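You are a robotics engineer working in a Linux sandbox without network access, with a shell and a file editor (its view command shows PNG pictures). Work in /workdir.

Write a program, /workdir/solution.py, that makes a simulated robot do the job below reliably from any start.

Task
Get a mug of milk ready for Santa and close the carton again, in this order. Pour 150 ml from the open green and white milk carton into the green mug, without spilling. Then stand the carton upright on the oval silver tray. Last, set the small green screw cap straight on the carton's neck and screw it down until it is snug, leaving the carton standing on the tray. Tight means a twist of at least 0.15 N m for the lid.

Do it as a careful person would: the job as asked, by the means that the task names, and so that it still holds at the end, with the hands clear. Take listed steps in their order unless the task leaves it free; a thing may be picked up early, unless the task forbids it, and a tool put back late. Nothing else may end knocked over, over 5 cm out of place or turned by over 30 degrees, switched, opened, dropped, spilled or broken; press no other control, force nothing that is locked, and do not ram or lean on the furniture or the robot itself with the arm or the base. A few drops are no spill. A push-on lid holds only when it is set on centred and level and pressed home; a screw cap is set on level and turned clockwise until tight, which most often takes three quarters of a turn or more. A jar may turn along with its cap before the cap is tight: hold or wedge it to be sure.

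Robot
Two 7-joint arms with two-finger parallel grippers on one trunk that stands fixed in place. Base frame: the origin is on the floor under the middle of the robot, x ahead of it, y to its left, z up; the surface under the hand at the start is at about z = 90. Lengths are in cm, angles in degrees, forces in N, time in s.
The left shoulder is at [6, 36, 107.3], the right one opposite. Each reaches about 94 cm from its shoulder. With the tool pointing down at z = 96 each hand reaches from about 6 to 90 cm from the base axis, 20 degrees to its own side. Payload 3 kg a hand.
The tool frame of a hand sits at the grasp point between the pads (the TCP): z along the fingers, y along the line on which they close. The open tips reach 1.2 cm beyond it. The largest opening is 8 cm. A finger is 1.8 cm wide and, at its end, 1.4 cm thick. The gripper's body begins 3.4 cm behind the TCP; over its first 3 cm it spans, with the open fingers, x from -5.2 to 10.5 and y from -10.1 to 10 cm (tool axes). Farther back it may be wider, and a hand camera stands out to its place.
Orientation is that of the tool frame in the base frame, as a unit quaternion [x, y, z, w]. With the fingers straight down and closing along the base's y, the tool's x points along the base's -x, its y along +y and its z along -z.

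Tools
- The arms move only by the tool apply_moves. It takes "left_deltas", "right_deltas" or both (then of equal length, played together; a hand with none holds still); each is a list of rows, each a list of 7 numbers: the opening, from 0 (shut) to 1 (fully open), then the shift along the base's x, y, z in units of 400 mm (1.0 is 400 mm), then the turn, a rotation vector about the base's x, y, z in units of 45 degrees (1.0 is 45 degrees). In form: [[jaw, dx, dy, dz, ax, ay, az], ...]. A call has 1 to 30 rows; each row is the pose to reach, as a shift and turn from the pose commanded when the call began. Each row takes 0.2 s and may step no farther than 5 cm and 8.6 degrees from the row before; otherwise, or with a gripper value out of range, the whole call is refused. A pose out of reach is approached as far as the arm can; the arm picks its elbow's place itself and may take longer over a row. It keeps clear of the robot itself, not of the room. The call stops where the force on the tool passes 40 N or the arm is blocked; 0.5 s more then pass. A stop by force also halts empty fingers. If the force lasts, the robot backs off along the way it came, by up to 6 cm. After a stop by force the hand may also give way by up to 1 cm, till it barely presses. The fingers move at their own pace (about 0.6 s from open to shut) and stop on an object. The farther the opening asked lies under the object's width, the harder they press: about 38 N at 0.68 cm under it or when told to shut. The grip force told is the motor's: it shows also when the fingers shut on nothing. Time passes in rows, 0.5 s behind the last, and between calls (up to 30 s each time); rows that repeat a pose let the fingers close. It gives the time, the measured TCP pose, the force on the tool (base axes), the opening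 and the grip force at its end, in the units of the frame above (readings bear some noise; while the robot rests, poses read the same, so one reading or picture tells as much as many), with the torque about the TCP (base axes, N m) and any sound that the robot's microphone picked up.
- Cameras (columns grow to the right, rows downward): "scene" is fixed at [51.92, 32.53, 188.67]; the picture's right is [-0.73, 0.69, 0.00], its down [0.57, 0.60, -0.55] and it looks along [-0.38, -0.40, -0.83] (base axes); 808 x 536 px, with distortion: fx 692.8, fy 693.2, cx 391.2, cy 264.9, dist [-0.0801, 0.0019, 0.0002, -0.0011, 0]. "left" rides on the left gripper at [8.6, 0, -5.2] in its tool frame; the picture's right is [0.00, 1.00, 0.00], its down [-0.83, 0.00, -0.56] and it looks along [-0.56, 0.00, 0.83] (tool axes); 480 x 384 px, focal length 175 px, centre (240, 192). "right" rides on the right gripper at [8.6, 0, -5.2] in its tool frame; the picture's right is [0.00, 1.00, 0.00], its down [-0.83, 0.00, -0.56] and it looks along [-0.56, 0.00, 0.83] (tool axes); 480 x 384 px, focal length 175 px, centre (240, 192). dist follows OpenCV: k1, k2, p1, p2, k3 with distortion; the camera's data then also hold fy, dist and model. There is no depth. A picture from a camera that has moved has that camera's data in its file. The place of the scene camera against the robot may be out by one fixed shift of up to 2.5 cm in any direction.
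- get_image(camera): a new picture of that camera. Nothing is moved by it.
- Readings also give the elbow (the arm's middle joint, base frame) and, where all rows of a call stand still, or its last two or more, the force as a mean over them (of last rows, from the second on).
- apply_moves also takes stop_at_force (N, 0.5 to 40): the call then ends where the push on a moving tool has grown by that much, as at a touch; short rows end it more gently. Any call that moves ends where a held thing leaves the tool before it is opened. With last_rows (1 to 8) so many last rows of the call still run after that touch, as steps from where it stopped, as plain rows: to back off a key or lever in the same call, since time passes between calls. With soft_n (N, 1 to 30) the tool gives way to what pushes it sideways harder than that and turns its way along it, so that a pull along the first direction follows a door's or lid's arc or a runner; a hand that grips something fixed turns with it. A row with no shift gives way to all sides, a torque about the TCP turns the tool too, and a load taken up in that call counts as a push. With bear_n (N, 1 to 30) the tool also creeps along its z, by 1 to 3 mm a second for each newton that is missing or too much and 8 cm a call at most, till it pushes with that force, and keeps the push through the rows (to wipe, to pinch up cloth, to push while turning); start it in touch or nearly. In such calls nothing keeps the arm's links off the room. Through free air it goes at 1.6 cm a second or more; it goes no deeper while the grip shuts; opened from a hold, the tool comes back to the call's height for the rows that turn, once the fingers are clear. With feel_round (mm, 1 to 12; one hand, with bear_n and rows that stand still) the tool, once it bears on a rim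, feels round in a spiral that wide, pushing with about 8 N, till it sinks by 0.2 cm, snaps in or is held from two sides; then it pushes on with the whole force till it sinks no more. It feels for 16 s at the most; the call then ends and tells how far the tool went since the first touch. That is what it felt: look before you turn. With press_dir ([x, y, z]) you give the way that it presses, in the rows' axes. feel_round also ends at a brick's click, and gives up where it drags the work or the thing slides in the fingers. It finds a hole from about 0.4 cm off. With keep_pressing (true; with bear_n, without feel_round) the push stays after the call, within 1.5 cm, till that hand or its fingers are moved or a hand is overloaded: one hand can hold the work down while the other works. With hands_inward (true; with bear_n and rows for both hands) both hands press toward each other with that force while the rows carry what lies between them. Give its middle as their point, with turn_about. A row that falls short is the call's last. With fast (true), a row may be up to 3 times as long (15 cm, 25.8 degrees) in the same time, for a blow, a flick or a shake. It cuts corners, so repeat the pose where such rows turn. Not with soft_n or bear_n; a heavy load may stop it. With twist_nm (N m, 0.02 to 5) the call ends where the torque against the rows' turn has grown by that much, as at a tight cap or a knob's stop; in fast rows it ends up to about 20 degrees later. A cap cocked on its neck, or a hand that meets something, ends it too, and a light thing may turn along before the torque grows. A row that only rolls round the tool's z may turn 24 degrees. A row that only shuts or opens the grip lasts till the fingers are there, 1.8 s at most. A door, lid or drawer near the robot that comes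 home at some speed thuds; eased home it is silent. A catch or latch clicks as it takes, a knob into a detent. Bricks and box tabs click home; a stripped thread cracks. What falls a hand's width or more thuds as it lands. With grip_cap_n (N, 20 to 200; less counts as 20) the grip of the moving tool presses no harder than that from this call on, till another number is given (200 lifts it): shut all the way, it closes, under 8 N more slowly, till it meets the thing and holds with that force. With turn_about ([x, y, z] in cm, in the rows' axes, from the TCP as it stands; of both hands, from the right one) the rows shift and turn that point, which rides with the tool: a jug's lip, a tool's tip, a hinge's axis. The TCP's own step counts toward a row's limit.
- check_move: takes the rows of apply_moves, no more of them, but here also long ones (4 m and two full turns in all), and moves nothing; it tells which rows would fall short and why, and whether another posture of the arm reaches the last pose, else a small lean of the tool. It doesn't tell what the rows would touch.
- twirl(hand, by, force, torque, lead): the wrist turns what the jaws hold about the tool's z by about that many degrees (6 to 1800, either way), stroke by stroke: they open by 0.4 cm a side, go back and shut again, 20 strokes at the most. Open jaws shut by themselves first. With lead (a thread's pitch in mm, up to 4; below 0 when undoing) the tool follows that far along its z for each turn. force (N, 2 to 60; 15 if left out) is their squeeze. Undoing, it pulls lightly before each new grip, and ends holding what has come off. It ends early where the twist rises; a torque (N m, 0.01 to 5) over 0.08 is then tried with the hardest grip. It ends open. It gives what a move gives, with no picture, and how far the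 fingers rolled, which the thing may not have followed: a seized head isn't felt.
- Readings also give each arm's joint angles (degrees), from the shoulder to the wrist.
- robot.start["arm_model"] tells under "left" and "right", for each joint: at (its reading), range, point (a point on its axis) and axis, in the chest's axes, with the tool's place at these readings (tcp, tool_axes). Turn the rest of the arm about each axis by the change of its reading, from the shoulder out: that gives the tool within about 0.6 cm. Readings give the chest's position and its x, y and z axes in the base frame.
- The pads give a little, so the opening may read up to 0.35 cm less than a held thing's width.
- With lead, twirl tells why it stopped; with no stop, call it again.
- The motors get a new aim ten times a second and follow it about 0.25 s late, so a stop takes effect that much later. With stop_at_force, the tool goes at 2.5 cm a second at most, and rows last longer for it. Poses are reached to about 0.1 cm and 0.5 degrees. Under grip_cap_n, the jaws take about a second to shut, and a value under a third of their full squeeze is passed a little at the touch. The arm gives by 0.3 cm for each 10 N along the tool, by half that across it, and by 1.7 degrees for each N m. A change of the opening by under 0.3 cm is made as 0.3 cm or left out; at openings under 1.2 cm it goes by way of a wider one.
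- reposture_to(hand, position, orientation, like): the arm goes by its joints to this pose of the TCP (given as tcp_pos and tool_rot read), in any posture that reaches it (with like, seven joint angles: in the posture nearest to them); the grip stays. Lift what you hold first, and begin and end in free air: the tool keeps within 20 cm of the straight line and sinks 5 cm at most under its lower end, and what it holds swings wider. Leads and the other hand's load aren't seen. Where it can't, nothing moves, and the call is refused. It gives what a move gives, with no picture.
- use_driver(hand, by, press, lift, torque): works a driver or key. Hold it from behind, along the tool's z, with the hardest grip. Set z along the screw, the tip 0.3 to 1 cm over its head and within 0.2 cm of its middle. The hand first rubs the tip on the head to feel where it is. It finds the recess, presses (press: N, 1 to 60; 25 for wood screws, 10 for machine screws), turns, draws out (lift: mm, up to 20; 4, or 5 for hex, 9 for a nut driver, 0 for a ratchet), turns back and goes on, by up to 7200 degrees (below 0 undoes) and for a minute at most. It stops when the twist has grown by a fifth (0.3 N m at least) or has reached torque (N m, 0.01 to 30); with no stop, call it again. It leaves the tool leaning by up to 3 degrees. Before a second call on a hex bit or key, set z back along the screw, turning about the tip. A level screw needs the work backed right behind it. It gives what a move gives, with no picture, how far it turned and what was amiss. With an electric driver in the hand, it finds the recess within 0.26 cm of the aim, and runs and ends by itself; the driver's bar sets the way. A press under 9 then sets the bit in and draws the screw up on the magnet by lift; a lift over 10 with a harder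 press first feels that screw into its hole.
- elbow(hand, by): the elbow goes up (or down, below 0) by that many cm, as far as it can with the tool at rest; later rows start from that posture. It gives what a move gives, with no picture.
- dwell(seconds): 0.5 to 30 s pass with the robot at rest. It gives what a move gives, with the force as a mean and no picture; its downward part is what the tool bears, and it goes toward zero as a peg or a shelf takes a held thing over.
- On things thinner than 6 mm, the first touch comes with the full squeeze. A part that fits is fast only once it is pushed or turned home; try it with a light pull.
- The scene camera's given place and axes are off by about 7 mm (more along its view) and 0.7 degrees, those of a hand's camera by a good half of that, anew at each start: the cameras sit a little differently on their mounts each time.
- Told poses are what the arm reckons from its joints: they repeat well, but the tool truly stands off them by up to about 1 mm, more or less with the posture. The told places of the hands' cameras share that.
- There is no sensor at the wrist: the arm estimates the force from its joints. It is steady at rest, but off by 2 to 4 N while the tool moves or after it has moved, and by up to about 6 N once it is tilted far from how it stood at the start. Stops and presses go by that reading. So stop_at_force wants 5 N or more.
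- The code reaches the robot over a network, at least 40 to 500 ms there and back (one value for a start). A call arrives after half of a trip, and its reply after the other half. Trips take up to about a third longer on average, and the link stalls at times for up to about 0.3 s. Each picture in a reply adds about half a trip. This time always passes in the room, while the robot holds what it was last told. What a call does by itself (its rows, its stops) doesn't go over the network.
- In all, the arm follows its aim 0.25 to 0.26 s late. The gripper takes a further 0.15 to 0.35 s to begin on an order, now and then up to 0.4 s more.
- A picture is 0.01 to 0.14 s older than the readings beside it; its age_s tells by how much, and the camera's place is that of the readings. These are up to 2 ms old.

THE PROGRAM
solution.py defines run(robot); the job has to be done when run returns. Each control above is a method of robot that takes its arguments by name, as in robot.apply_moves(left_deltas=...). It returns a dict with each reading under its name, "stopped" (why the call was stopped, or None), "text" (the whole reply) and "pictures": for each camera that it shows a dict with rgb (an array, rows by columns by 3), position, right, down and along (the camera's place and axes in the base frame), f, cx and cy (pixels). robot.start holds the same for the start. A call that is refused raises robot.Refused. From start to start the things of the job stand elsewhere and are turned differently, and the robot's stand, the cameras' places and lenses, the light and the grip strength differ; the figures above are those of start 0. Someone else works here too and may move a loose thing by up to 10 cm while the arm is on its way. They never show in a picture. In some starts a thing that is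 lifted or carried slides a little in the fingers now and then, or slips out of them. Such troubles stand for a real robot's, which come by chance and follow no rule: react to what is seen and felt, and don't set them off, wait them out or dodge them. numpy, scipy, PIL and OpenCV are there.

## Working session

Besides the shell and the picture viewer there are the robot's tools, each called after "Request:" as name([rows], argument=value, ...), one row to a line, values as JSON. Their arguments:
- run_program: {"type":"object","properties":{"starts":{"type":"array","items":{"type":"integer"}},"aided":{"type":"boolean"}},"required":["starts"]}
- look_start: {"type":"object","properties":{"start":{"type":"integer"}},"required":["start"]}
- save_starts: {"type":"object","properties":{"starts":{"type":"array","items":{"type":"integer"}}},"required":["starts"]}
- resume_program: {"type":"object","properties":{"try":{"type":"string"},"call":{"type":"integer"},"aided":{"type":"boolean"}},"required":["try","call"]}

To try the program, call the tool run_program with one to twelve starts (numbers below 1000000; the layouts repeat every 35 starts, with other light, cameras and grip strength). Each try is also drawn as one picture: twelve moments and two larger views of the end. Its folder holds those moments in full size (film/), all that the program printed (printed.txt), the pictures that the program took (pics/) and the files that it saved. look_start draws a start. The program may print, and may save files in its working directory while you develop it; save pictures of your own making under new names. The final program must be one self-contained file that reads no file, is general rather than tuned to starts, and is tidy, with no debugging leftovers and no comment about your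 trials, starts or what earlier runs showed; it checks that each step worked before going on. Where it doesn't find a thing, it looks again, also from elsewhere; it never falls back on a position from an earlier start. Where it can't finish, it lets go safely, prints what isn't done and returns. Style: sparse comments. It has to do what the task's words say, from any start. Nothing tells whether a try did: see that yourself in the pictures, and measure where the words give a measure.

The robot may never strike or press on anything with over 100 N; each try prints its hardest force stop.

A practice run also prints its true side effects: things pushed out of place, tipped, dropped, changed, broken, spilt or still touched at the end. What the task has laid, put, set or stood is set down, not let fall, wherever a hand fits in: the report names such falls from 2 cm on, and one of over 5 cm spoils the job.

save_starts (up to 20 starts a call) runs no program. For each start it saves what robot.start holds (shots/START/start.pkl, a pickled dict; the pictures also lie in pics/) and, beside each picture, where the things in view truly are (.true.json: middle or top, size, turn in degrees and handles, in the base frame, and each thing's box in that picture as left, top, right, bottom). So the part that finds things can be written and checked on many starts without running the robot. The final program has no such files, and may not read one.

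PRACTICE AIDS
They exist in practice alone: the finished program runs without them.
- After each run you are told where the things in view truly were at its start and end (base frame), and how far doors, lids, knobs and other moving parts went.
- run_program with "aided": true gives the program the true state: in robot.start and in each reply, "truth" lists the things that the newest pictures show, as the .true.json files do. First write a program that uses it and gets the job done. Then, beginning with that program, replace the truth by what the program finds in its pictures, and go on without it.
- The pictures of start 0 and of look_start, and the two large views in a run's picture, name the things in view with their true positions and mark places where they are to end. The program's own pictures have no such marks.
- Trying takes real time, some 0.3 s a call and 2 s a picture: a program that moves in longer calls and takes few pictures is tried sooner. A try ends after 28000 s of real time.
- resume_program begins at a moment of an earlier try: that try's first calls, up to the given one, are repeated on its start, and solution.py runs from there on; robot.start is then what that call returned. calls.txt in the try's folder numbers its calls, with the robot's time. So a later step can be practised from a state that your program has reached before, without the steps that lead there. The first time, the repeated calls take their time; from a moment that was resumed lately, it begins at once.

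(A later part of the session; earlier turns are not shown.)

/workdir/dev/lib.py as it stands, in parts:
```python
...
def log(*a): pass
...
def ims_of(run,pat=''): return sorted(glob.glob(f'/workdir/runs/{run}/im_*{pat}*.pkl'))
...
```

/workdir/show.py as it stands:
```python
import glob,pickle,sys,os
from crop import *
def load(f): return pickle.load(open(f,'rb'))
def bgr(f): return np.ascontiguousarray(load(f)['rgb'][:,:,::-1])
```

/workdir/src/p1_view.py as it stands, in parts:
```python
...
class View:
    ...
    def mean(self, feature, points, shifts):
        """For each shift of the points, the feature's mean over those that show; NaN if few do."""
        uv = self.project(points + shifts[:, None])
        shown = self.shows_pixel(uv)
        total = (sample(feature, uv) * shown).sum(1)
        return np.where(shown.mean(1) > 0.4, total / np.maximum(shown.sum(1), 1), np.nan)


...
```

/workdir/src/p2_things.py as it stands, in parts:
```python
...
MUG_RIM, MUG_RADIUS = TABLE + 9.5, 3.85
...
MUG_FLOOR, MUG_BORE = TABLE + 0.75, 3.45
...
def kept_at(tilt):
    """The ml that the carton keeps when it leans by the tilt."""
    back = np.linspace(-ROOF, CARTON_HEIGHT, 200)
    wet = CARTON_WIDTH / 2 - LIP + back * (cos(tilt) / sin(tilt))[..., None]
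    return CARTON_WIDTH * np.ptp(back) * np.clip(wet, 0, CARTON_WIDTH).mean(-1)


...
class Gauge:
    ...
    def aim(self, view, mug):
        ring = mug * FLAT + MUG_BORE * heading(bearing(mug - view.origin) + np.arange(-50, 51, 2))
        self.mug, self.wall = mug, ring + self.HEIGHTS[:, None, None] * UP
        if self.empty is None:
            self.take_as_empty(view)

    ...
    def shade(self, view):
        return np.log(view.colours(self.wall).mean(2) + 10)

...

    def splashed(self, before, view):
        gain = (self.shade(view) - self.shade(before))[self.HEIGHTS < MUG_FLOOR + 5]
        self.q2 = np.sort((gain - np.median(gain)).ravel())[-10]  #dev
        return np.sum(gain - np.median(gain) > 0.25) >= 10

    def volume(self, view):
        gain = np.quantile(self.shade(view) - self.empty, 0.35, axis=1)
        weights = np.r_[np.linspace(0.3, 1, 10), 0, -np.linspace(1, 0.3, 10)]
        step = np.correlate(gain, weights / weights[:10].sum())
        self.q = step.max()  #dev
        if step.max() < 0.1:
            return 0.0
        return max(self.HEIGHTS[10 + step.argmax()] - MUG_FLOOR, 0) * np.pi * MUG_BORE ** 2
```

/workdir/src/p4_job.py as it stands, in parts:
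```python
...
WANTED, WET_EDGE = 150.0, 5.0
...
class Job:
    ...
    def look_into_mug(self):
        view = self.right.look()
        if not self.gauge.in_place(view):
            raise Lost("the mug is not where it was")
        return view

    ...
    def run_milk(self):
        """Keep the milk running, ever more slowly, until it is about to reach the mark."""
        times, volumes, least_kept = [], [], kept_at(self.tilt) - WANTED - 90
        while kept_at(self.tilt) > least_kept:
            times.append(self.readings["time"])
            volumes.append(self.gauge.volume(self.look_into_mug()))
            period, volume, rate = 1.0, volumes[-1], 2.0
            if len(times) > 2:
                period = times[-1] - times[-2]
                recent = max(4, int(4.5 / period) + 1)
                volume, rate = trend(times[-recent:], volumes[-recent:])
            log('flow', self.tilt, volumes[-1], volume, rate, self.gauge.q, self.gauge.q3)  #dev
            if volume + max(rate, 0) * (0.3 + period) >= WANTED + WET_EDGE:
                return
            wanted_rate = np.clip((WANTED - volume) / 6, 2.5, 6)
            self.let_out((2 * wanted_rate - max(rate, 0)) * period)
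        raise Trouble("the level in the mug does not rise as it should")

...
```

```bash
cd /workdir; ls runs | head -20; for d in runs/00[4-9]* runs/010*; do echo == $d; grep -a -m14 -E "^[0-9]+ \[" $d/printed.txt | cut -c1-200; done; cd dev; cat > g4.py <<'E'
from lib import *
for run in ('047_start301','047_start307'):
    for f in ims_of(run)[8:]:
        P=load(f); S=P['state']
        if P['job']['tilt']>0: print(os.path.basename(f)[:22],round(P['job']['tilt'],1),S['time'],S['left_contact_force'],S['left_torque'],S.get('left_mean force'))
    break
E
python3 g4.py | tail -45
```

```text
002_start1
004_start10
005_start13
006_start28
007_start13
008_start13
009_start13
010_start13
011_start13
012_start13
013_start18
014_start0
014_start1
014_start2
014_start3
014_start6
014_start7
015_start11
015_start12
015_start14
== runs/004_start10
== runs/005_start13
50 [{'name': 'mug', 'centre': [32.5, 11.2, 94.7], 'size': [11.6, 7.8, 9.5], 'yaw': 137.0, 'tilt': 0, 'foot_top_z': [90.0, 99.5], 'handles': [[28.6, 14.9, 95.5]]}] [{'name': 'milk carton', 'centre': [4
55 [{'name': 'mug', 'centre': [32.5, 11.2, 94.7], 'size': [11.6, 7.8, 9.5], 'yaw': 137.0, 'tilt': 0, 'foot_top_z': [90.0, 99.5], 'handles': [[28.6, 14.9, 95.5]]}] [{'name': 'milk carton', 'centre': [4
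60 [{'name': 'mug', 'centre': [32.5, 11.2, 94.7], 'size': [11.6, 7.8, 9.5], 'yaw': 137.0, 'tilt': 0, 'foot_top_z': [90.0, 99.5], 'handles': [[28.6, 14.9, 95.5]]}] [{'name': 'milk carton', 'centre': [4
64 [{'name': 'mug', 'centre': [32.8, 11.2, 95.0], 'size': [11.6, 7.8, 9.5], 'yaw': 136.0, 'tilt': 3, 'foot_top_z': [89.9, 100.1], 'handles': [[28.9, 14.8, 96.0]]}] [{'name': 'milk carton', 'centre': [
68 [{'name': 'mug', 'centre': [32.5, 11.2, 94.7], 'size': [11.6, 7.8, 9.5], 'yaw': 137.0, 'tilt': 0, 'foot_top_z': [90.0, 99.5], 'handles': [[28.6, 14.9, 95.5]]}] [{'name': 'milk carton', 'centre': [4
71 [{'name': 'mug', 'centre': [32.5, 11.2, 94.7], 'size': [11.6, 7.8, 9.5], 'yaw': 137.0, 'tilt': 0, 'foot_top_z': [90.0, 99.5], 'handles': [[28.6, 14.9, 95.5]]}] [{'name': 'milk carton', 'centre': [4
74 [{'name': 'mug', 'centre': [32.5, 11.2, 94.7], 'size': [11.6, 7.8, 9.5], 'yaw': 137.0, 'tilt': 0, 'foot_top_z': [90.0, 99.5], 'handles': [[28.6, 14.9, 95.5]]}] [{'name': 'milk carton', 'centre': [4
76 [{'name': 'mug', 'centre': [32.5, 11.2, 94.7], 'size': [11.6, 7.8, 9.5], 'yaw': 137.0, 'tilt': 0, 'foot_top_z': [90.0, 99.5], 'handles': [[28.6, 14.9, 95.5]]}] [{'name': 'milk carton', 'centre': [4
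78 [{'name': 'mug', 'centre': [32.5, 11.2, 94.7], 'size': [11.6, 7.8, 9.5], 'yaw': 137.0, 'tilt': 0, 'foot_top_z': [90.0, 99.5], 'handles': [[28.6, 14.9, 95.5]]}] [{'name': 'milk carton', 'centre': [4
== runs/006_start28
== runs/007_start13
65 [-1.75, -0.84, -4.2] [0.24, 0.17, 0.62] ['head pan, tilt: [-16.3, 59.6]']
72 [-0.01, -2.44, -3.39] [0.28, 0.17, 0.38] ['head pan, tilt: [-16.3, 59.6]']
78 [0.28, -1.82, -3.87] [0.3, 0.0, 0.3] ['head pan, tilt: [-16.3, 59.6]']
80 [-3.05, -1.11, -3.54] [0.29, 0.07, 0.56] ['head pan, tilt: [-16.3, 59.6]']
82 [-1.45, -2.22, -5.73] [0.1, 0.11, 0.36] ['head pan, tilt: [-16.3, 59.6]']
83 [-1.09, -2.69, -5.38] [0.17, 0.1, 0.31] ['head pan, tilt: [-16.3, 59.6]']
84 [-1.76, -2.85, -4.99] [0.06, 0.07, 0.29] ['head pan, tilt: [-16.3, 59.6]']
85 [-2.27, -2.01, -4.9] [0.11, 0.13, 0.42] ['head pan, tilt: [-16.3, 59.6]']
86 [-0.77, -0.13, -6.48] [-0.01, 0.11, 0.36] ['head pan, tilt: [-16.3, 59.6]']
87 [-0.32, -1.83, -5.79] [0.07, 0.09, 0.16] ['head pan, tilt: [-16.3, 59.6]']
88 [-1.91, -2.89, -7.6] [-0.11, -0.04, 0.38] ['head pan, tilt: [-16.3, 59.6]']
== runs/008_start13
89 [0.42, 0.66, -4.52] [0.27, 0.01, 0.19] ['head pan, tilt: [-16.3, 59.6]']
90 [-1.23, -1.37, -3.69] [0.18, -0.11, 0.47] ['head pan, tilt: [-16.3, 59.6]']
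91 [-1.55, 0.38, -4.52] [0.15, -0.08, 0.31] ['head pan, tilt: [-16.3, 59.6]']
92 [-1.06, -1.5, -5.72] [-0.06, -0.06, 0.28] ['head pan, tilt: [-16.3, 59.6]']
93 [-1.1, -1.11, -4.01] [0.1, -0.17, 0.31] ['head pan, tilt: [-16.3, 59.6]']
94 [-0.51, -2.17, -5.13] [-0.09, -0.15, 0.16] ['head pan, tilt: [-16.3, 59.6]']
95 [0.01, 0.0, -3.44] [0.06, -0.04, 0.21] ['head pan, tilt: [-16.3, 59.6]']
== runs/009_start13
== runs/010_start13
im_014_await_milk.look 55.0 58.5 [-0.3, -1.7, 0.4] [0.46, 0.65, 0.12] [1.68, -0.43, 4.52]
im_015_await_milk.look 60.0 61.0 [2.0, -2.7, -1.1] [0.25, 0.57, -0.13] [1.68, -0.43, 4.52]
im_016_await_milk.look 65.0 63.4 [0.5, -1.7, -0.5] [0.33, 0.57, 0.03] [1.68, -0.43, 4.52]
im_017_await_milk.look 69.9 65.8 [-0.9, -0.9, 0.6] [0.39, 0.55, 0.19] [1.68, -0.43, 4.52]
im_018_await_milk.look 73.2 67.7 [-0.1, -1.9, -0.2] [0.36, 0.45, 0.09] [1.68, -0.43, 4.52]
im_019_await_milk.see_ 73.2 67.7 [-0.1, -1.9, -0.2] [0.36, 0.45, 0.09] [1.68, -0.43, 4.52]
im_020_await_milk.look 75.6 69.8 [0.9, -1.7, 0.8] [0.3, 0.48, 0.13] [1.68, -0.43, 4.52]
im_021_await_milk.see_ 75.6 69.8 [0.9, -1.7, 0.8] [0.3, 0.48, 0.13] [1.68, -0.43, 4.52]
im_022_await_milk.look 77.4 71.9 [2.3, -2.3, -1.3] [0.19, 0.51, -0.15] [1.68, -0.43, 4.52]
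im_023_await_milk.look 78.8 73.3 [0.5, -1.3, -0.7] [0.24, 0.57, 0.01] [1.68, -0.43, 4.52]
im_024_await_milk.look 80.0 74.8 [1.2, 0.0, 0.7] [0.41, 0.57, 0.09] [1.68, -0.43, 4.52]
im_025_await_milk.look 81.1 76.1 [1.9, -0.4, 1.3] [0.44, 0.49, -0.02] [1.68, -0.43, 4.52]
im_026_await_milk.see_ 81.1 76.1 [1.9, -0.4, 1.3] [0.44, 0.49, -0.02] [1.68, -0.43, 4.52]
im_027_await_milk.look 82.1 78.0 [0.8, -2.6, 1.9] [0.47, 0.4, -0.06] [1.68, -0.43, 4.52]
im_028_await_milk.look 83.2 79.4 [1.2, -1.4, 0.2] [0.33, 0.45, -0.22] [1.68, -0.43, 4.52]
im_029_await_milk.look 84.3 80.8 [0.0, -1.8, 0.0] [0.38, 0.36, -0.02] [1.68, -0.43, 4.52]
im_030_await_milk.look 85.4 82.2 [0.0, -1.4, -0.1] [0.28, 0.39, 0.0] [1.68, -0.43, 4.52]
im_031_await_milk.see_ 85.4 82.2 [0.0, -1.4, -0.1] [0.28, 0.39, 0.0] [1.68, -0.43, 4.52]
im_032_await_milk.look 86.5 84.0 [0.3, -1.5, 0.7] [0.35, 0.47, 0.07] [1.68, -0.43, 4.52]
im_033_await_milk.look 87.7 85.5 [-0.5, -1.5, 0.1] [0.3, 0.41, 0.08] [1.68, -0.43, 4.52]
im_034_await_milk.look 88.8 86.9 [-1.3, -2.9, -0.8] [0.18, 0.38, 0.18] [1.68, -0.43, 4.52]
im_035_await_milk.look 89.9 88.3 [-1.8, -1.7, -1.0] [0.21, 0.36, 0.2] [1.68, -0.43, 4.52]
im_036_await_milk.look 91.0 89.7 [-0.9, -1.9, -1.2] [0.21, 0.42, 0.04] [1.68, -0.43, 4.52]
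im_037_run_milk.look_i 91.0 89.7 [-0.9, -1.9, -1.2] [0.21, 0.42, 0.04] [1.68, -0.43, 4.52]
im_038_run_milk.look_i 91.3 91.5 [-0.9, -2.7, -1.4] [0.25, 0.38, 0.07] [1.68, -0.43, 4.52]
im_039_run_milk.look_i 91.6 92.9 [-1.6, -2.5, -1.2] [0.17, 0.43, 0.07] [1.68, -0.43, 4.52]
im_040_run_milk.look_i 92.0 94.3 [-0.6, -1.3, -1.0] [0.2, 0.27, 0.22] [1.68, -0.43, 4.52]
im_041_run_milk.look_i 92.5 95.7 [0.1, -0.5, -1.6] [-0.01, 0.39, 0.1] [1.68, -0.43, 4.52]
im_042_run_milk.look_i 92.8 97.1 [0.2, -0.3, -1.6] [0.1, 0.42, 0.12] [1.68, -0.43, 4.52]
im_043_run_milk.look_i 93.1 98.5 [0.7, -1.5, -0.9] [0.12, 0.4, -0.13] [1.68, -0.43, 4.52]
im_044_run_milk.look_i 93.4 99.9 [1.2, -1.8, -0.8] [0.17, 0.34, -0.03] [1.68, -0.43, 4.52]
im_045_run_milk.look_i 93.6 101.3 [2.2, -2.2, -0.1] [0.15, 0.41, -0.17] [1.68, -0.43, 4.52]
im_046_run_milk.look_i 93.9 102.7 [0.8, -1.2, 0.6] [0.18, 0.32, 0.03] [1.68, -0.43, 4.52]
im_047_run_milk.look_i 94.1 104.1 [0.7, -1.6, 1.8] [0.35, 0.3, -0.08] [1.68, -0.43, 4.52]
im_048_run_milk.look_i 94.4 105.5 [0.3, 0.2, 2.6] [0.41, 0.39, 0.16] [1.68, -0.43, 4.52]
im_049_run_milk.look_i 94.7 107.0 [-0.2, -0.6, 3.0] [0.59, 0.23, 0.03] [1.68, -0.43, 4.52]
im_050_run_milk.look_i 95.1 108.5 [0.7, -0.3, 2.4] [0.41, 0.27, 0.02] [1.68, -0.43, 4.52]
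im_051_run_milk.look_i 95.4 109.8 [1.7, -0.6, 1.0] [0.21, 0.33, 0.0] [1.68, -0.43, 4.52]
im_052_run_milk.look_i 95.6 111.3 [1.8, -1.3, 1.0] [0.31, 0.28, 0.05] [1.68, -0.43, 4.52]
im_053_run_milk.look_i 95.9 112.7 [1.6, -0.9, 1.1] [0.29, 0.32, -0.07] [1.68, -0.43, 4.52]
im_054_run_milk.look_i 96.1 114.1 [1.2, -0.9, 1.8] [0.31, 0.21, 0.1] [1.68, -0.43, 4.52]
im_055_run_milk.look_i 96.1 115.4 [1.3, -0.9, 1.5] [0.24, 0.18, 0.06] [1.68, -0.43, 4.52]
im_056_run_milk.look_i 96.2 116.8 [1.4, -1.0, 1.4] [0.23, 0.18, 0.04] [1.68, -0.43, 4.52]
im_057_run_milk.look_i 96.2 118.2 [1.8, -1.8, 2.3] [0.33, 0.25, -0.08] [1.68, -0.43, 4.52]
im_058_fill_mug.look_i 92.7 123.4 [2.0, -1.5, 1.0] [0.31, 0.29, -0.07] [2.03, -1.58, 1.03]
```

```bash
cd /workdir/dev; cat > g5.py <<'E'
from lib import *
from scipy.ndimage import uniform_filter1d, gaussian_filter1d
H,W=pickle.load(open('walls.pkl','rb'))
A=np.arange(-80,81,2); K=np.pi*MUG_BORE**2
sel=(H>=MUG_FLOOR-1.001)&(H<MUG_RIM-1.5); Hs=H[sel]
def old(G):
    gain=np.quantile(G[:,15:-15],.35,axis=1); w=np.r_[np.linspace(0.3,1,10),0,-np.linspace(1,0.3,10)]
    return np.pad(np.correlate(gain,w/w[:10].sum()),10)
def mk(lo,hi,n,c,mode='med',q=.5):
    def f(G):
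        G=G[:,(A>=lo)&(A<=hi)]
        if mode=='med': D=np.quantile(G[:-2*n]-G[2*n:],q,axis=1)
        elif mode=='tanh': D=.15*np.tanh((G[:-2*n]-G[2*n:])/.15).mean(1)
        else: P=np.quantile(G,q,axis=1); D=P[:-2*n]-P[2*n:]
        D=np.pad(D,n)
        ab=np.array([D[i+8:i+24].mean() if i+8<len(D) else 0 for i in range(len(D))])
        return D-c*np.maximum(ab,0)
    return f
def ev(name,f):
    res=[];marg=[];emp=[];pk=[];rest=[];worst=[]
    for run,fr in W.items():
        k=[i for i,x in enumerate(fr) if x['kind']=='run_milk'][0]
        sh=[np.log(x['col'].astype(np.float32).mean(2)+10)[sel] for x in fr]
        if run=='047_start303': k+=11
        if run in('047_start300','047_start308'): k=len(fr)
        emp+=[f(sh[i]-sh[i-1]).max() for i in range(1,k-2)]+[f(sh[k-3]-sh[max(k-15,0)]).max()]
        if k==len(fr): continue
        T=[];V=[];done=False
        for x,s in zip(fr[k:],sh[k:]):
            D=f(s-sh[k-2]); i=D.argmax(); v=(Hs[i]-MUG_FLOOR)*K
            if x['kind']=='fill_mug': rest.append(round(v)); done=True
            if v>25 or done:
                marg.append((D[abs(Hs-Hs[i])>.5].max()/D[i],run,x['f'][-45:-20])); pk.append(D[i])
                if not done: T.append(x['t']);V.append(v)
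        T=np.array(T)-T[0];V=np.array(V); r=V-np.polyval(np.polyfit(T,V,3),T); res+=list(r)
    marg.sort(reverse=True)
    print(f'{name:28s} rms {np.std(res):.2f} max {np.abs(res).max():.1f} second {[round(float(m[0]),2) for m in marg[:5]]} peak min {np.min(pk):.3f} empty {np.max(emp):.3f} rest',rest)
    return marg
if __name__=='__main__':
  ev('old',old)
  for lo,hi in((-50,50),(-64,36),(-64,64),(-64,10)):
    for n in(2,3):
        for c in(0,1.5):
            for mode,q in(('med',.5),('tanh',0),('prof',.35),('prof',.5)):
                ev(f'{lo} {hi} n{n} c{c} {mode}{q}',mk(lo,hi,n,c,mode,q))
E
python3 g5.py | cut -c1-200
```

```text
old                          rms 3.27 max 10.3 second [0.98, 0.94, 0.9, 0.88, 0.87] peak min 0.005 empty 0.043 rest [146, 148, 148, 151, 150, 157, 148, 153, 146, 118, 170, 150, 148, 157, 146, 146]
-50 50 n2 c0 med0.5          rms 7.79 max 73.6 second [0.93, 0.91, 0.86, 0.85, 0.79] peak min 0.010 empty 0.027 rest [148, 148, 151, 151, 151, 157, 148, 155, 146, 153, 181, 150, 148, 155, 146, 146]
-50 50 n2 c0 tanh0           rms 4.83 max 38.2 second [0.98, 0.97, 0.95, 0.93, 0.92] peak min 0.014 empty 0.026 rest [146, 148, 151, 153, 150, 157, 150, 155, 146, 153, 181, 150, 148, 155, 146, 146]
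-50 50 n2 c0 prof0.35        rms 3.94 max 13.2 second [0.94, 0.92, 0.9, 0.9, 0.87] peak min 0.009 empty 0.036 rest [146, 150, 146, 151, 150, 155, 146, 153, 146, 151, 176, 148, 148, 157, 146, 146]
-50 50 n2 c0 prof0.5         rms 8.13 max 87.7 second [0.99, 0.94, 0.94, 0.88, 0.88] peak min 0.014 empty 0.051 rest [146, 148, 153, 150, 151, 157, 146, 153, 146, 153, 179, 150, 148, 155, 146, 148]
-50 50 n2 c1.5 med0.5        rms 8.44 max 73.6 second [0.91, 0.86, 0.73, 0.72, 0.7] peak min 0.010 empty 0.026 rest [148, 148, 151, 151, 151, 157, 148, 155, 146, 153, 181, 150, 148, 155, 146, 146]
-50 50 n2 c1.5 tanh0         rms 5.15 max 38.1 second [0.95, 0.9, 0.9, 0.89, 0.85] peak min 0.014 empty 0.026 rest [146, 148, 151, 153, 150, 157, 150, 155, 146, 153, 181, 150, 148, 155, 146, 146]
-50 50 n2 c1.5 prof0.35      rms 3.83 max 13.2 second [0.9, 0.81, 0.81, 0.63, 0.62] peak min 0.009 empty 0.036 rest [146, 150, 146, 151, 150, 155, 146, 153, 146, 151, 176, 148, 148, 157, 146, 146]
-50 50 n2 c1.5 prof0.5       rms 5.41 max 40.0 second [0.92, 0.88, 0.84, 0.71, 0.7] peak min 0.014 empty 0.051 rest [146, 148, 153, 151, 151, 157, 146, 153, 146, 153, 179, 150, 148, 155, 146, 148]
-50 50 n3 c0 med0.5          rms 6.57 max 59.8 second [0.97, 0.87, 0.8, 0.79, 0.76] peak min 0.015 empty 0.037 rest [148, 148, 153, 150, 151, 157, 148, 155, 146, 153, 185, 150, 148, 155, 146, 146]
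-50 50 n3 c0 tanh0           rms 9.64 max 64.8 second [0.99, 0.99, 0.99, 0.98, 0.98] peak min 0.015 empty 0.035 rest [148, 150, 151, 155, 150, 157, 151, 153, 146, 153, 181, 150, 148, 155, 146, 146]
-50 50 n3 c0 prof0.35        rms 3.73 max 12.5 second [1.0, 0.98, 0.95, 0.94, 0.93] peak min 0.010 empty 0.051 rest [146, 148, 148, 151, 150, 157, 148, 153, 144, 150, 174, 150, 150, 155, 146, 146]
-50 50 n3 c0 prof0.5         rms 5.13 max 40.5 second [1.0, 0.98, 0.92, 0.89, 0.88] peak min 0.018 empty 0.052 rest [148, 148, 153, 151, 150, 157, 148, 155, 146, 153, 181, 150, 148, 155, 146, 150]
-50 50 n3 c1.5 med0.5        rms 6.69 max 61.3 second [0.85, 0.84, 0.82, 0.8, 0.55] peak min 0.014 empty 0.037 rest [148, 148, 153, 151, 151, 157, 148, 155, 146, 153, 185, 150, 148, 155, 146, 146]
-50 50 n3 c1.5 tanh0         rms 5.41 max 41.6 second [0.99, 0.98, 0.97, 0.94, 0.86] peak min 0.016 empty 0.035 rest [148, 150, 151, 155, 150, 157, 151, 153, 146, 153, 181, 150, 148, 155, 146, 146]
-50 50 n3 c1.5 prof0.35      rms 3.62 max 12.5 second [0.98, 0.85, 0.66, 0.56, 0.5] peak min 0.010 empty 0.051 rest [146, 148, 148, 151, 150, 157, 148, 153, 144, 150, 174, 150, 150, 155, 146, 146]
-50 50 n3 c1.5 prof0.5       rms 5.09 max 40.4 second [0.93, 0.85, 0.81, 0.72, 0.7] peak min 0.018 empty 0.052 rest [148, 148, 153, 151, 150, 157, 148, 155, 146, 153, 181, 150, 148, 155, 146, 150]
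-64 36 n2 c0 med0.5          rms 5.87 max 42.8 second [0.92, 0.86, 0.76, 0.75, 0.73] peak min 0.011 empty 0.032 rest [148, 148, 151, 151, 151, 159, 148, 155, 146, 153, 183, 150, 148, 155, 146, 146]
-64 36 n2 c0 tanh0           rms 5.79 max 38.6 second [1.0, 0.98, 0.97, 0.93, 0.92] peak min 0.011 empty 0.028 rest [148, 148, 151, 151, 151, 157, 150, 155, 146, 153, 183, 148, 148, 155, 146, 146]
-64 36 n2 c0 prof0.35        rms 4.73 max 22.0 second [0.98, 0.94, 0.89, 0.87, 0.84] peak min 0.010 empty 0.033 rest [148, 146, 153, 151, 151, 155, 146, 153, 146, 153, 181, 151, 148, 155, 146, 148]
-64 36 n2 c0 prof0.5         rms 8.78 max 79.8 second [1.0, 0.99, 0.97, 0.97, 0.93] peak min 0.008 empty 0.036 rest [150, 148, 153, 150, 151, 159, 146, 153, 146, 151, 181, 150, 148, 153, 148, 146]
-64 36 n2 c1.5 med0.5        rms 7.35 max 71.8 second [0.89, 0.84, 0.7, 0.65, 0.62] peak min 0.011 empty 0.032 rest [148, 148, 151, 151, 151, 159, 148, 155, 146, 153, 183, 150, 148, 155, 146, 146]
-64 36 n2 c1.5 tanh0         rms 4.28 max 27.6 second [0.97, 0.96, 0.92, 0.9, 0.86] peak min 0.011 empty 0.028 rest [148, 148, 151, 153, 151, 157, 150, 155, 146, 153, 183, 148, 148, 155, 146, 146]
-64 36 n2 c1.5 prof0.35      rms 4.70 max 22.1 second [0.98, 0.94, 0.85, 0.82, 0.68] peak min 0.010 empty 0.033 rest [148, 146, 153, 151, 151, 155, 146, 153, 146, 153, 181, 151, 148, 155, 146, 148]
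-64 36 n2 c1.5 prof0.5       rms 8.96 max 79.8 second [0.96, 0.96, 0.95, 0.88, 0.87] peak min 0.008 empty 0.036 rest [150, 148, 153, 150, 151, 159, 146, 153, 146, 151, 181, 150, 148, 153, 148, 146]
-64 36 n3 c0 med0.5          rms 5.25 max 36.0 second [0.95, 0.94, 0.82, 0.77, 0.75] peak min 0.013 empty 0.041 rest [148, 148, 153, 150, 151, 157, 148, 155, 146, 155, 185, 148, 148, 155, 148, 146]
-64 36 n3 c0 tanh0           rms 7.68 max 54.5 second [1.0, 0.99, 0.99, 0.99, 0.98] peak min 0.012 empty 0.033 rest [148, 148, 151, 151, 151, 157, 151, 155, 146, 153, 183, 150, 148, 155, 146, 146]
-64 36 n3 c0 prof0.35        rms 3.87 max 16.9 second [0.99, 0.98, 0.88, 0.85, 0.83] peak min 0.011 empty 0.042 rest [148, 148, 155, 151, 151, 157, 148, 153, 144, 153, 181, 150, 150, 155, 148, 148]
-64 36 n3 c0 prof0.5         rms 7.41 max 78.0 second [0.99, 0.97, 0.94, 0.93, 0.93] peak min 0.010 empty 0.049 rest [148, 148, 153, 151, 153, 157, 148, 155, 146, 153, 181, 150, 148, 155, 146, 146]
-64 36 n3 c1.5 med0.5        rms 7.40 max 72.0 second [0.95, 0.93, 0.82, 0.78, 0.51] peak min 0.013 empty 0.041 rest [148, 148, 153, 150, 151, 157, 148, 155, 146, 155, 185, 148, 148, 155, 148, 146]
-64 36 n3 c1.5 tanh0         rms 5.82 max 49.4 second [0.97, 0.95, 0.94, 0.9, 0.9] peak min 0.012 empty 0.033 rest [148, 148, 151, 153, 151, 157, 151, 155, 146, 153, 183, 150, 148, 155, 146, 146]
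-64 36 n3 c1.5 prof0.35      rms 4.09 max 22.5 second [0.99, 0.88, 0.62, 0.57, 0.56] peak min 0.011 empty 0.042 rest [148, 148, 155, 151, 151, 157, 148, 153, 144, 153, 181, 150, 150, 155, 148, 148]
-64 36 n3 c1.5 prof0.5       rms 7.99 max 77.9 second [0.99, 0.96, 0.95, 0.94, 0.94] peak min 0.010 empty 0.049 rest [148, 148, 153, 151, 153, 157, 148, 155, 146, 153, 181, 150, 148, 155, 146, 146]
-64 64 n2 c0 med0.5          rms 11.14 max 104.5 second [0.99, 0.94, 0.92, 0.91, 0.91] peak min 0.007 empty 0.024 rest [148, 148, 151, 151, 151, 159, 150, 155, 146, 153, 183, 148, 148, 157, 148, 146]
-64 64 n2 c0 tanh0           rms 8.55 max 54.3 second [0.99, 0.97, 0.97, 0.96, 0.95] peak min 0.013 empty 0.026 rest [148, 150, 151, 155, 151, 157, 151, 155, 146, 153, 183, 150, 148, 153, 146, 148]
-64 64 n2 c0 prof0.35        rms 6.66 max 42.5 second [1.0, 0.99, 0.99, 0.99, 0.98] peak min 0.008 empty 0.033 rest [144, 150, 153, 151, 151, 155, 150, 153, 146, 150, 166, 153, 148, 151, 148, 146]
-64 64 n2 c0 prof0.5         rms 7.87 max 42.7 second [1.0, 0.98, 0.98, 0.95, 0.88] peak min 0.007 empty 0.034 rest [148, 148, 153, 150, 150, 157, 148, 153, 146, 153, 181, 150, 148, 155, 144, 146]
-64 64 n2 c1.5 med0.5        rms 11.06 max 94.5 second [0.94, 0.92, 0.91, 0.83, 0.79] peak min 0.007 empty 0.023 rest [148, 148, 151, 151, 151, 159, 150, 155, 146, 153, 183, 148, 148, 157, 148, 146]
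-64 64 n2 c1.5 tanh0         rms 13.24 max 117.3 second [0.99, 0.95, 0.94, 0.92, 0.92] peak min 0.013 empty 0.025 rest [148, 150, 151, 155, 151, 157, 151, 155, 146, 153, 183, 150, 148, 153, 146, 148]
-64 64 n2 c1.5 prof0.35      rms 6.24 max 42.5 second [0.95, 0.91, 0.83, 0.73, 0.68] peak min 0.008 empty 0.031 rest [144, 150, 153, 153, 151, 155, 150, 153, 146, 150, 166, 153, 148, 151, 148, 146]
-64 64 n2 c1.5 prof0.5       rms 7.66 max 42.7 second [1.0, 0.95, 0.94, 0.89, 0.88] peak min 0.007 empty 0.034 rest [148, 148, 153, 150, 150, 157, 148, 153, 146, 153, 181, 150, 148, 155, 144, 146]
-64 64 n3 c0 med0.5          rms 7.35 max 80.9 second [0.99, 0.99, 0.97, 0.95, 0.91] peak min 0.012 empty 0.034 rest [146, 148, 151, 151, 151, 157, 150, 155, 146, 153, 183, 150, 150, 155, 146, 146]
-64 64 n3 c0 tanh0           rms 9.63 max 55.9 second [1.0, 0.99, 0.99, 0.99, 0.99] peak min 0.014 empty 0.035 rest [148, 150, 153, 155, 153, 157, 151, 155, 146, 155, 153, 150, 148, 153, 148, 148]
-64 64 n3 c0 prof0.35        rms 6.27 max 41.1 second [1.0, 0.97, 0.95, 0.95, 0.94] peak min 0.009 empty 0.047 rest [144, 148, 155, 151, 150, 157, 148, 155, 148, 151, 166, 151, 150, 151, 146, 148]
-64 64 n3 c0 prof0.5         rms 6.75 max 42.6 second [0.99, 0.99, 0.99, 0.96, 0.91] peak min 0.009 empty 0.042 rest [148, 148, 153, 150, 151, 159, 150, 155, 144, 153, 181, 150, 150, 155, 146, 148]
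-64 64 n3 c1.5 med0.5        rms 7.66 max 82.6 second [0.96, 0.87, 0.73, 0.71, 0.7] peak min 0.011 empty 0.034 rest [146, 148, 151, 151, 151, 157, 150, 155, 146, 153, 183, 150, 150, 155, 146, 146]
-64 64 n3 c1.5 tanh0         rms 11.97 max 84.8 second [0.97, 0.93, 0.93, 0.92, 0.89] peak min 0.014 empty 0.034 rest [148, 150, 153, 157, 153, 157, 151, 155, 146, 155, 181, 150, 148, 153, 148, 148]
-64 64 n3 c1.5 prof0.35      rms 6.02 max 41.0 second [0.95, 0.87, 0.86, 0.8, 0.7] peak min 0.009 empty 0.047 rest [144, 148, 155, 151, 150, 157, 148, 155, 148, 151, 166, 151, 150, 151, 146, 148]
-64 64 n3 c1.5 prof0.5       rms 6.50 max 42.6 second [0.99, 0.96, 0.96, 0.96, 0.95] peak min 0.009 empty 0.042 rest [148, 148, 153, 150, 151, 159, 150, 155, 144, 153, 181, 150, 150, 155, 146, 148]
-64 10 n2 c0 med0.5          rms 7.86 max 74.5 second [0.97, 0.88, 0.82, 0.77, 0.74] peak min 0.008 empty 0.045 rest [148, 148, 153, 151, 151, 157, 146, 155, 146, 155, 183, 148, 148, 155, 148, 146]
-64 10 n2 c0 tanh0           rms 6.21 max 69.1 second [0.99, 0.96, 0.95, 0.94, 0.92] peak min 0.007 empty 0.036 rest [150, 148, 153, 151, 151, 157, 148, 155, 146, 153, 183, 148, 148, 155, 146, 146]
-64 10 n2 c0 prof0.35        rms 6.93 max 66.2 second [0.98, 0.95, 0.94, 0.9, 0.88] peak min 0.011 empty 0.042 rest [146, 148, 153, 151, 151, 157, 148, 153, 146, 153, 181, 150, 148, 153, 146, 148]
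-64 10 n2 c0 prof0.5         rms 7.62 max 55.6 second [1.0, 0.99, 0.95, 0.94, 0.94] peak min 0.009 empty 0.042 rest [148, 148, 153, 150, 150, 157, 146, 153, 146, 153, 183, 148, 148, 155, 148, 146]
-64 10 n2 c1.5 med0.5        rms 9.56 max 97.1 second [0.98, 0.98, 0.9, 0.88, 0.73] peak min 0.008 empty 0.045 rest [148, 148, 153, 151, 151, 157, 146, 155, 146, 155, 183, 148, 148, 155, 148, 146]
-64 10 n2 c1.5 tanh0         rms 9.18 max 125.6 second [0.98, 0.96, 0.96, 0.95, 0.95] peak min 0.006 empty 0.036 rest [150, 148, 153, 151, 151, 155, 148, 157, 146, 153, 183, 148, 148, 155, 146, 146]
-64 10 n2 c1.5 prof0.35      rms 5.60 max 33.8 second [0.94, 0.9, 0.88, 0.86, 0.84] peak min 0.010 empty 0.042 rest [146, 148, 153, 151, 151, 157, 148, 153, 146, 153, 181, 150, 148, 153, 146, 148]
-64 10 n2 c1.5 prof0.5       rms 7.33 max 37.8 second [0.97, 0.95, 0.94, 0.93, 0.92] peak min 0.007 empty 0.041 rest [148, 148, 153, 150, 150, 157, 146, 153, 146, 153, 183, 148, 148, 155, 148, 146]
-64 10 n3 c0 med0.5          rms 8.75 max 93.5 second [0.97, 0.96, 0.93, 0.86, 0.84] peak min 0.011 empty 0.054 rest [148, 148, 151, 150, 151, 157, 148, 155, 146, 155, 183, 148, 148, 155, 148, 146]
-64 10 n3 c0 tanh0           rms 10.67 max 127.2 second [0.99, 0.98, 0.97, 0.96, 0.96] peak min 0.009 empty 0.044 rest [150, 148, 153, 151, 151, 155, 148, 155, 146, 153, 183, 148, 150, 155, 146, 146]
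-64 10 n3 c0 prof0.35        rms 5.46 max 33.0 second [0.96, 0.94, 0.91, 0.88, 0.87] peak min 0.013 empty 0.048 rest [148, 148, 153, 151, 153, 159, 148, 155, 146, 153, 181, 150, 148, 155, 146, 146]
-64 10 n3 c0 prof0.5         rms 6.58 max 54.6 second [1.0, 0.97, 0.95, 0.92, 0.92] peak min 0.010 empty 0.054 rest [148, 148, 151, 151, 151, 159, 148, 155, 144, 155, 185, 148, 148, 155, 148, 146]
-64 10 n3 c1.5 med0.5        rms 7.61 max 96.8 second [0.9, 0.85, 0.77, 0.71, 0.61] peak min 0.010 empty 0.053 rest [148, 148, 151, 151, 151, 157, 148, 155, 146, 155, 183, 148, 148, 155, 148, 146]
-64 10 n3 c1.5 tanh0         rms 7.74 max 92.3 second [0.99, 0.99, 0.97, 0.94, 0.92] peak min 0.009 empty 0.043 rest [150, 148, 153, 153, 151, 157, 148, 157, 146, 153, 183, 148, 150, 157, 146, 146]
-64 10 n3 c1.5 prof0.35      rms 5.29 max 33.1 second [0.97, 0.91, 0.88, 0.88, 0.78] peak min 0.013 empty 0.048 rest [148, 148, 153, 151, 153, 159, 148, 155, 146, 153, 181, 150, 148, 155, 146, 146]
-64 10 n3 c1.5 prof0.5       rms 6.67 max 36.2 second [0.98, 0.96, 0.95, 0.94, 0.92] peak min 0.010 empty 0.052 rest [148, 148, 153, 151, 151, 159, 148, 155, 144, 155, 185, 148, 148, 155, 148, 146]
```

```bash
cd /workdir/dev; sed -i 's/if v>25 or done:/if (v>25 and D[i]>.06) or done:/' g5.py; cat > g6.py <<'E'
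from g5 import *
def mk2(lo,hi,n,c,q,a0=8,a1=24,sm=0):
    def f(G):
        G=G[:,(A>=lo)&(A<=hi)]
        if sm: G=G-np.median(G[-20:],axis=0)*sm
        P=np.quantile(G,q,axis=1)
        w=np.r_[np.ones(n),0,-np.ones(n)]/n
        D=np.pad(np.correlate(P,w),n)
        ab=np.array([D[i+a0:i+a1].mean() if i+a0<len(D) else 0 for i in range(len(D))])
        return D-c*np.maximum(ab,0)
    return f
if __name__=='__main__':
  ev('old',old)
  for lo,hi in((-50,50),(-56,36),(-44,30)):
    for n in(4,6):
        for c in(1.5,3):
            for q in(.2,.35):
                m=ev(f'{lo} {hi} n{n} c{c} q{q}',mk2(lo,hi,n,c,q))
  print(ev('x',mk2(-50,50,5,2,.35))[:6])
E
python3 g6.py | cut -c1-900
```

```text
old                          rms 3.09 max 9.6 second [0.98, 0.9, 0.88, 0.87, 0.87] peak min 0.201 empty 0.043 rest [146, 148, 148, 151, 150, 157, 148, 153, 146, 118, 170, 150, 148, 157, 146, 146]
-50 50 n4 c1.5 q0.2          rms 3.25 max 12.5 second [0.88, 0.82, 0.76, 0.7, 0.63] peak min 0.094 empty 0.043 rest [144, 148, 150, 151, 150, 157, 148, 150, 146, 153, 159, 150, 150, 150, 146, 146]
-50 50 n4 c1.5 q0.35         rms 3.12 max 10.5 second [0.67, 0.55, 0.51, 0.5, 0.49] peak min 0.105 empty 0.038 rest [146, 150, 150, 151, 151, 157, 148, 153, 146, 151, 176, 150, 148, 155, 146, 146]
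-50 50 n4 c3 q0.2            rms 3.27 max 12.5 second [0.82, 0.8, 0.76, 0.63, 0.56] peak min 0.094 empty 0.043 rest [144, 148, 150, 151, 150, 157, 148, 150, 146, 153, 159, 150, 150, 150, 146, 146]
-50 50 n4 c3 q0.35           rms 3.09 max 10.0 second [0.65, 0.5, 0.45, 0.44, 0.44] peak min 0.104 empty 0.038 rest [146, 150, 150, 151, 151, 157, 148, 153, 146, 151, 176, 150, 148, 155, 146, 146]
-50 50 n6 c1.5 q0.2          rms 3.10 max 12.3 second [0.87, 0.85, 0.65, 0.64, 0.58] peak min 0.130 empty 0.049 rest [146, 148, 148, 151, 150, 157, 148, 155, 146, 151, 159, 150, 148, 150, 146, 146]
-50 50 n6 c1.5 q0.35         rms 3.02 max 8.9 second [0.63, 0.52, 0.51, 0.49, 0.49] peak min 0.136 empty 0.045 rest [146, 150, 150, 151, 150, 157, 148, 153, 146, 151, 174, 150, 150, 155, 146, 146]
-50 50 n6 c3 q0.2            rms 3.10 max 10.4 second [0.87, 0.74, 0.65, 0.63, 0.56] peak min 0.128 empty 0.049 rest [146, 148, 148, 151, 150, 157, 148, 155, 146, 151, 161, 150, 148, 150, 146, 146]
-50 50 n6 c3 q0.35           rms 2.95 max 10.3 second [0.61, 0.49, 0.48, 0.48, 0.46] peak min 0.136 empty 0.045 rest [146, 150, 150, 151, 150, 157, 148, 155, 146, 151, 174, 150, 150, 155, 146, 146]
-56 36 n4 c1.5 q0.2          rms 3.03 max 9.7 second [0.57, 0.56, 0.54, 0.5, 0.49] peak min 0.083 empty 0.047 rest [144, 148, 148, 151, 148, 157, 148, 151, 146, 151, 168, 150, 148, 157, 146, 146]
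-56 36 n4 c1.5 q0.35         rms 3.17 max 10.6 second [0.65, 0.63, 0.59, 0.52, 0.41] peak min 0.093 empty 0.038 rest [146, 148, 153, 151, 151, 155, 146, 153, 146, 153, 181, 150, 148, 155, 146, 148]
-56 36 n4 c3 q0.2            rms 3.03 max 9.7 second [0.49, 0.49, 0.48, 0.42, 0.38] peak min 0.083 empty 0.047 rest [144, 148, 148, 151, 148, 157, 148, 151, 146, 151, 168, 150, 148, 157, 146, 146]
-56 36 n4 c3 q0.35           rms 3.17 max 10.3 second [0.79, 0.65, 0.42, 0.41, 0.4] peak min 0.087 empty 0.038 rest [146, 148, 153, 151, 151, 155, 146, 153, 146, 153, 181, 150, 148, 155, 146, 148]
-56 36 n6 c1.5 q0.2          rms 2.92 max 10.0 second [0.54, 0.48, 0.46, 0.46, 0.45] peak min 0.109 empty 0.049 rest [144, 148, 148, 151, 148, 157, 148, 153, 146, 151, 168, 150, 150, 155, 146, 146]
-56 36 n6 c1.5 q0.35         rms 3.07 max 10.2 second [0.64, 0.62, 0.61, 0.56, 0.46] peak min 0.125 empty 0.037 rest [148, 148, 153, 151, 151, 157, 148, 153, 146, 153, 181, 150, 148, 155, 146, 148]
-56 36 n6 c3 q0.2            rms 2.94 max 10.6 second [0.49, 0.46, 0.44, 0.44, 0.39] peak min 0.109 empty 0.049 rest [144, 148, 148, 151, 148, 157, 148, 153, 146, 151, 168, 150, 150, 155, 146, 146]
-56 36 n6 c3 q0.35           rms 3.07 max 11.0 second [0.87, 0.58, 0.47, 0.46, 0.38] peak min 0.102 empty 0.037 rest [148, 148, 153, 151, 151, 157, 148, 155, 146, 153, 181, 150, 148, 155, 146, 148]
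-44 30 n4 c1.5 q0.2          rms 2.96 max 10.8 second [0.92, 0.52, 0.52, 0.44, 0.44] peak min 0.082 empty 0.056 rest [144, 148, 148, 151, 150, 157, 148, 151, 146, 151, 174, 150, 148, 157, 146, 146]
-44 30 n4 c1.5 q0.35         rms 3.12 max 10.9 second [0.7, 0.65, 0.56, 0.48, 0.45] peak min 0.104 empty 0.055 rest [146, 148, 151, 151, 150, 155, 146, 153, 146, 153, 179, 150, 148, 155, 146, 148]
-44 30 n4 c3 q0.2            rms 3.00 max 10.8 second [0.53, 0.52, 0.48, 0.44, 0.42] peak min 0.075 empty 0.056 rest [144, 148, 148, 151, 150, 157, 148, 151, 146, 151, 174, 150, 148, 157, 146, 146]
-44 30 n4 c3 q0.35           rms 3.09 max 10.5 second [0.65, 0.56, 0.44, 0.41, 0.37] peak min 0.089 empty 0.055 rest [146, 148, 151, 151, 150, 155, 146, 153, 146, 153, 179, 150, 148, 155, 146, 148]
-44 30 n6 c1.5 q0.2          rms 2.91 max 9.9 second [0.62, 0.57, 0.48, 0.47, 0.45] peak min 0.110 empty 0.061 rest [144, 148, 148, 151, 150, 157, 148, 153, 146, 151, 172, 150, 150, 157, 146, 146]
-44 30 n6 c1.5 q0.35         rms 3.05 max 9.6 second [0.72, 0.54, 0.51, 0.45, 0.44] peak min 0.131 empty 0.056 rest [148, 148, 151, 151, 151, 155, 146, 153, 146, 153, 181, 150, 148, 155, 146, 148]
-44 30 n6 c3 q0.2            rms 2.92 max 9.9 second [0.57, 0.51, 0.47, 0.45, 0.44] peak min 0.107 empty 0.061 rest [144, 148, 148, 151, 150, 157, 148, 153, 146, 151, 172, 150, 150, 157, 146, 146]
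-44 30 n6 c3 q0.35           rms 3.07 max 9.6 second [0.72, 0.52, 0.44, 0.43, 0.38] peak min 0.107 empty 0.056 rest [148, 148, 153, 151, 151, 155, 146, 155, 146, 153, 181, 150, 148, 155, 146, 148]
x                            rms 3.07 max 9.7 second [0.65, 0.51, 0.49, 0.46, 0.46] peak min 0.121 empty 0.042 rest [146, 150, 150, 151, 150, 157, 148, 153, 146, 151, 174, 150, 150, 155, 146, 146]
[(np.float64(0.6482370867393272), '019_start13', '019_start13/im_064_run_mi'), (np.float64(0.5062191174669447), '047_start305', '47_start305/im_067_run_mi'), (np.float64(0.494273680636817), '047_start311', '47_start311/im_044_run_mi'), (np.float64(0.4631235252056482), '019_start13', '019_start13/im_059_run_mi'), (np.float64(0.4569635560688785), '047_start305', '47_start305/im_049_run_mi'), (np.float64(0.45304368425269753), '029_start121', '29_start121/im_045_run_mi')]
```

```bash
cd /workdir/dev; cat > g7.py <<'E'
from g5 import *
for run,fr in W.items():
    k=[i for i,x in enumerate(fr) if x['kind']=='run_milk'][0]
    sh=[np.log(x['col'].astype(np.float32).mean(2)+10)[(H>=MUG_FLOOR-1.001)&(H<MUG_FLOOR+5)][:,(A>=-54)&(A<=44)] for x in fr]
    if run=='047_start303': k+=12
    if run in('047_start300','047_start308'): k=len(fr)+1
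    n=[]
    for a,b in zip(sh,sh[1:]):
        g=b-a; g-=np.median(g); n.append(((g>.2).sum(),(g>.25).sum()))
    n=np.array(n)
    print(run,'false max',n[:max(k-3,1)].max(0),'around',[tuple(map(int,x)) for x in n[k-3:k+3]])
E
python3 g7.py
```

```text
019_start0 false max [0 0] around [(0, 0), (177, 166), (0, 0), (60, 53), (223, 202), (85, 65)]
019_start13 false max [0 0] around [(0, 0), (383, 357), (37, 24), (416, 398), (1345, 1272), (1221, 1086)]
029_start113 false max [7 0] around [(0, 0), (1325, 1263), (870, 779), (540, 455), (767, 700), (866, 702)]
029_start117 false max [1 0] around [(0, 0), (513, 468), (1537, 1475), (647, 589), (800, 665), (1026, 924)]
029_start121 false max [4 0] around [(4, 0), (550, 506), (118, 105), (124, 117), (1630, 1551), (448, 382)]
029_start127 false max [6 0] around [(11, 0), (151, 127), (267, 247), (1578, 1534), (1179, 1047), (245, 208)]
047_start300 false max [59 19] around [(0, 0)]
047_start301 false max [0 0] around [(0, 0), (218, 197), (564, 542), (908, 852), (532, 470), (535, 475)]
047_start302 false max [7 2] around [(0, 0), (476, 427), (1091, 1035), (1046, 966), (1694, 1548), (542, 399)]
047_start303 false max [36 13] around [(8, 0), (263, 244), (2225, 2145), (878, 777), (1018, 902), (500, 353)]
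047_start304 false max [9 0] around [(0, 0), (2764, 2688), (775, 665), (492, 431), (411, 309), (739, 628)]
047_start305 false max [3 0] around [(0, 0), (398, 351), (644, 605), (1020, 958), (420, 396), (1760, 1635)]
047_start306 false max [13  1] around [(0, 0), (1650, 1593), (678, 607), (484, 402), (656, 562), (805, 636)]
047_start307 false max [10  2] around [(0, 0), (46, 32), (78, 71), (1034, 1007), (575, 523), (971, 897)]
047_start308 false max [37  8] around [(0, 0)]
047_start309 false max [59  8] around [(2, 0), (29, 19), (1960, 1885), (644, 524), (1138, 970), (799, 634)]
047_start310 false max [0 0] around [(0, 0), (651, 621), (1152, 1102), (748, 684), (1035, 950), (795, 639)]
047_start311 false max [15  1] around [(0, 0), (721, 673), (679, 624), (2196, 2086), (1478, 1303), (881, 776)]
```

```bash
cd /workdir; cp -r src src_bak_047; python3 - <<'E'
import re
p='src/p2_things.py'; s=open(p).read()
a=s.index('    def splashed(self, before, view):')
s=s[:a]+'''    def splashed(self, before, view):
        gain = (self.shade(view) - self.shade(before))[self.HEIGHTS < MUG_FLOOR + 5]
        self.q2 = np.sum(gain - np.median(gain) > 0.25)  #dev
        return np.sum(gain - np.median(gain) > 0.25) >= 60

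    def volume(self, view):
        """The milk's edge is a sharp step in brightness, with the wall over it unchanged."""
        gain = np.quantile(self.shade(view) - self.empty, 0.3, axis=1)
        step = np.correlate(gain, np.r_[np.ones(6), 0, -np.ones(6)] / 6)
        over = np.correlate(np.pad(step, (0, 23)), np.r_[np.zeros(8), np.ones(16)] / 16)
        score = step - 2 * np.maximum(over, 0)
        self.q = score.max()  #dev
        if score.max() < 0.08:
            return 0.0
        return max(self.HEIGHTS[6 + score.argmax()] - MUG_FLOOR, 0) * np.pi * MUG_BORE ** 2
'''
s=s.replace("np.arange(-50, 51, 2)","np.arange(-54, 45, 2)")
open(p,'w').write(s)
p='src/p4_job.py'; s=open(p).read()
old=s[s.index('        times, volumes, least_kept = [], [], kept_at'):s.index('            period, volume, rate = 1.0')]
new='''        times, volumes, view, dry_tilt = [], [], None, self.tilt
        while kept_at(dry_tilt) - kept_at(self.tilt) < WANTED + 90:
            times.append(self.readings["time"])
            last, view = view, self.look_into_mug()
            volumes.append(self.gauge.volume(view))
            if last and not any(volumes) and not self.gauge.splashed(last, view):
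                dry_tilt = self.tilt
'''
s=s.replace(old,new)
open(p,'w').write(s)
E
cd dev; python3 - <<'E'
import pickle
L=pickle.load(open('layouts.pkl','rb'))
print(type(L))
for n,T in (L.items() if isinstance(L,dict) else enumerate(L)):
    try: print(n,T['mug']['centre'],T['mug']['yaw'],T['milk carton']['centre'],T['milk carton']['yaw'])
    except Exception as e: print(n,str(T)[:200])
E
```

```text
<class 'list'>
0 [25.9, 17.8, 94.7] 55.0 [29.7, -10.9, 101.6] 177.0
1 [32.9, 6.2, 94.7] -98.0 [34.2, -10.2, 101.6] -178.0
2 [29.0, 16.4, 94.7] 119.0 [29.0, -1.3, 101.6] -6.0
3 [27.2, 13.1, 94.7] 39.0 [27.2, -7.6, 101.6] 101.0
4 [24.9, 11.6, 94.7] 84.0 [27.9, -7.6, 101.6] -14.0
5 [31.7, 12.7, 94.7] -103.0 [28.8, -7.2, 101.6] 51.0
6 [34.1, 23.7, 94.7] 108.0 [35.6, 10.3, 101.6] 108.0
7 [36.9, 1.9, 94.7] 178.0 [34.8, -9.2, 101.6] -175.0
8 [30.0, 11.8, 94.7] 55.0 [30.0, -3.0, 101.6] -90.0
9 [27.2, 11.0, 94.7] 121.0 [26.9, -4.1, 101.6] 5.0
10 [31.2, 24.0, 94.7] 46.0 [25.3, -4.9, 101.6] -133.0
11 [32.7, 18.7, 94.7] 151.0 [27.3, -6.7, 101.6] -104.0
12 [37.3, 14.5, 94.7] -33.0 [32.7, -10.0, 101.6] 8.0
13 [32.5, 11.2, 94.7] 136.0 [28.0, -7.3, 101.6] -128.0
14 [32.3, 19.4, 94.7] -41.0 [23.9, -1.7, 101.6] -93.0
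15 [33.0, 5.0, 94.7] -135.0 [28.2, -8.2, 101.6] -121.0
16 [32.9, 12.5, 94.7] 160.0 [26.6, -1.0, 101.6] 101.0
17 [36.1, 16.3, 94.7] -137.0 [34.9, -3.3, 101.6] 128.0
18 [27.0, 14.1, 94.7] 7.0 [27.5, -11.3, 101.6] 85.0
19 [37.4, 7.2, 94.7] -54.0 [29.7, -13.1, 101.6] -120.0
20 [26.9, 13.8, 94.7] -176.0 [29.2, -15.0, 101.6] 155.0
21 [27.1, 13.7, 94.7] 1.0 [25.8, -7.8, 101.6] 69.0
22 [32.0, 3.6, 94.7] 42.0 [29.5, -10.3, 101.6] -99.0
23 [33.4, 18.4, 94.7] -173.0 [25.9, -9.6, 101.6] 136.0
24 [30.6, 23.1, 94.7] 172.0 [35.0, 4.9, 101.6] -102.0
25 [35.9, 1.2, 94.7] 17.0 [32.5, -13.5, 101.6] 54.0
26 [36.3, -3.8, 94.7] 95.0 [29.9, -16.1, 101.6] 12.0
27 [26.3, 17.2, 94.7] 84.0 [32.2, -3.8, 101.6] -170.0
28 [32.1, 18.7, 94.7] 138.0 [27.7, -4.4, 101.6] 124.0
29 [35.8, 5.1, 94.7] 178.0 [33.4, -7.9, 101.6] -23.0
30 [33.2, 3.2, 94.7] -7.0 [31.6, -14.9, 101.6] -47.0
31 [33.7, 8.7, 94.7] -74.0 [30.2, -6.4, 101.6] 0.0
32 [26.8, 10.3, 94.7] 76.0 [26.8, -5.6, 101.6] 106.0
33 [26.1, 8.8, 94.7] 23.0 [26.5, -9.1, 101.6] 23.0
34 [28.7, 10.4, 94.7] -43.0 [30.0, -8.0, 101.6] -90.0
```

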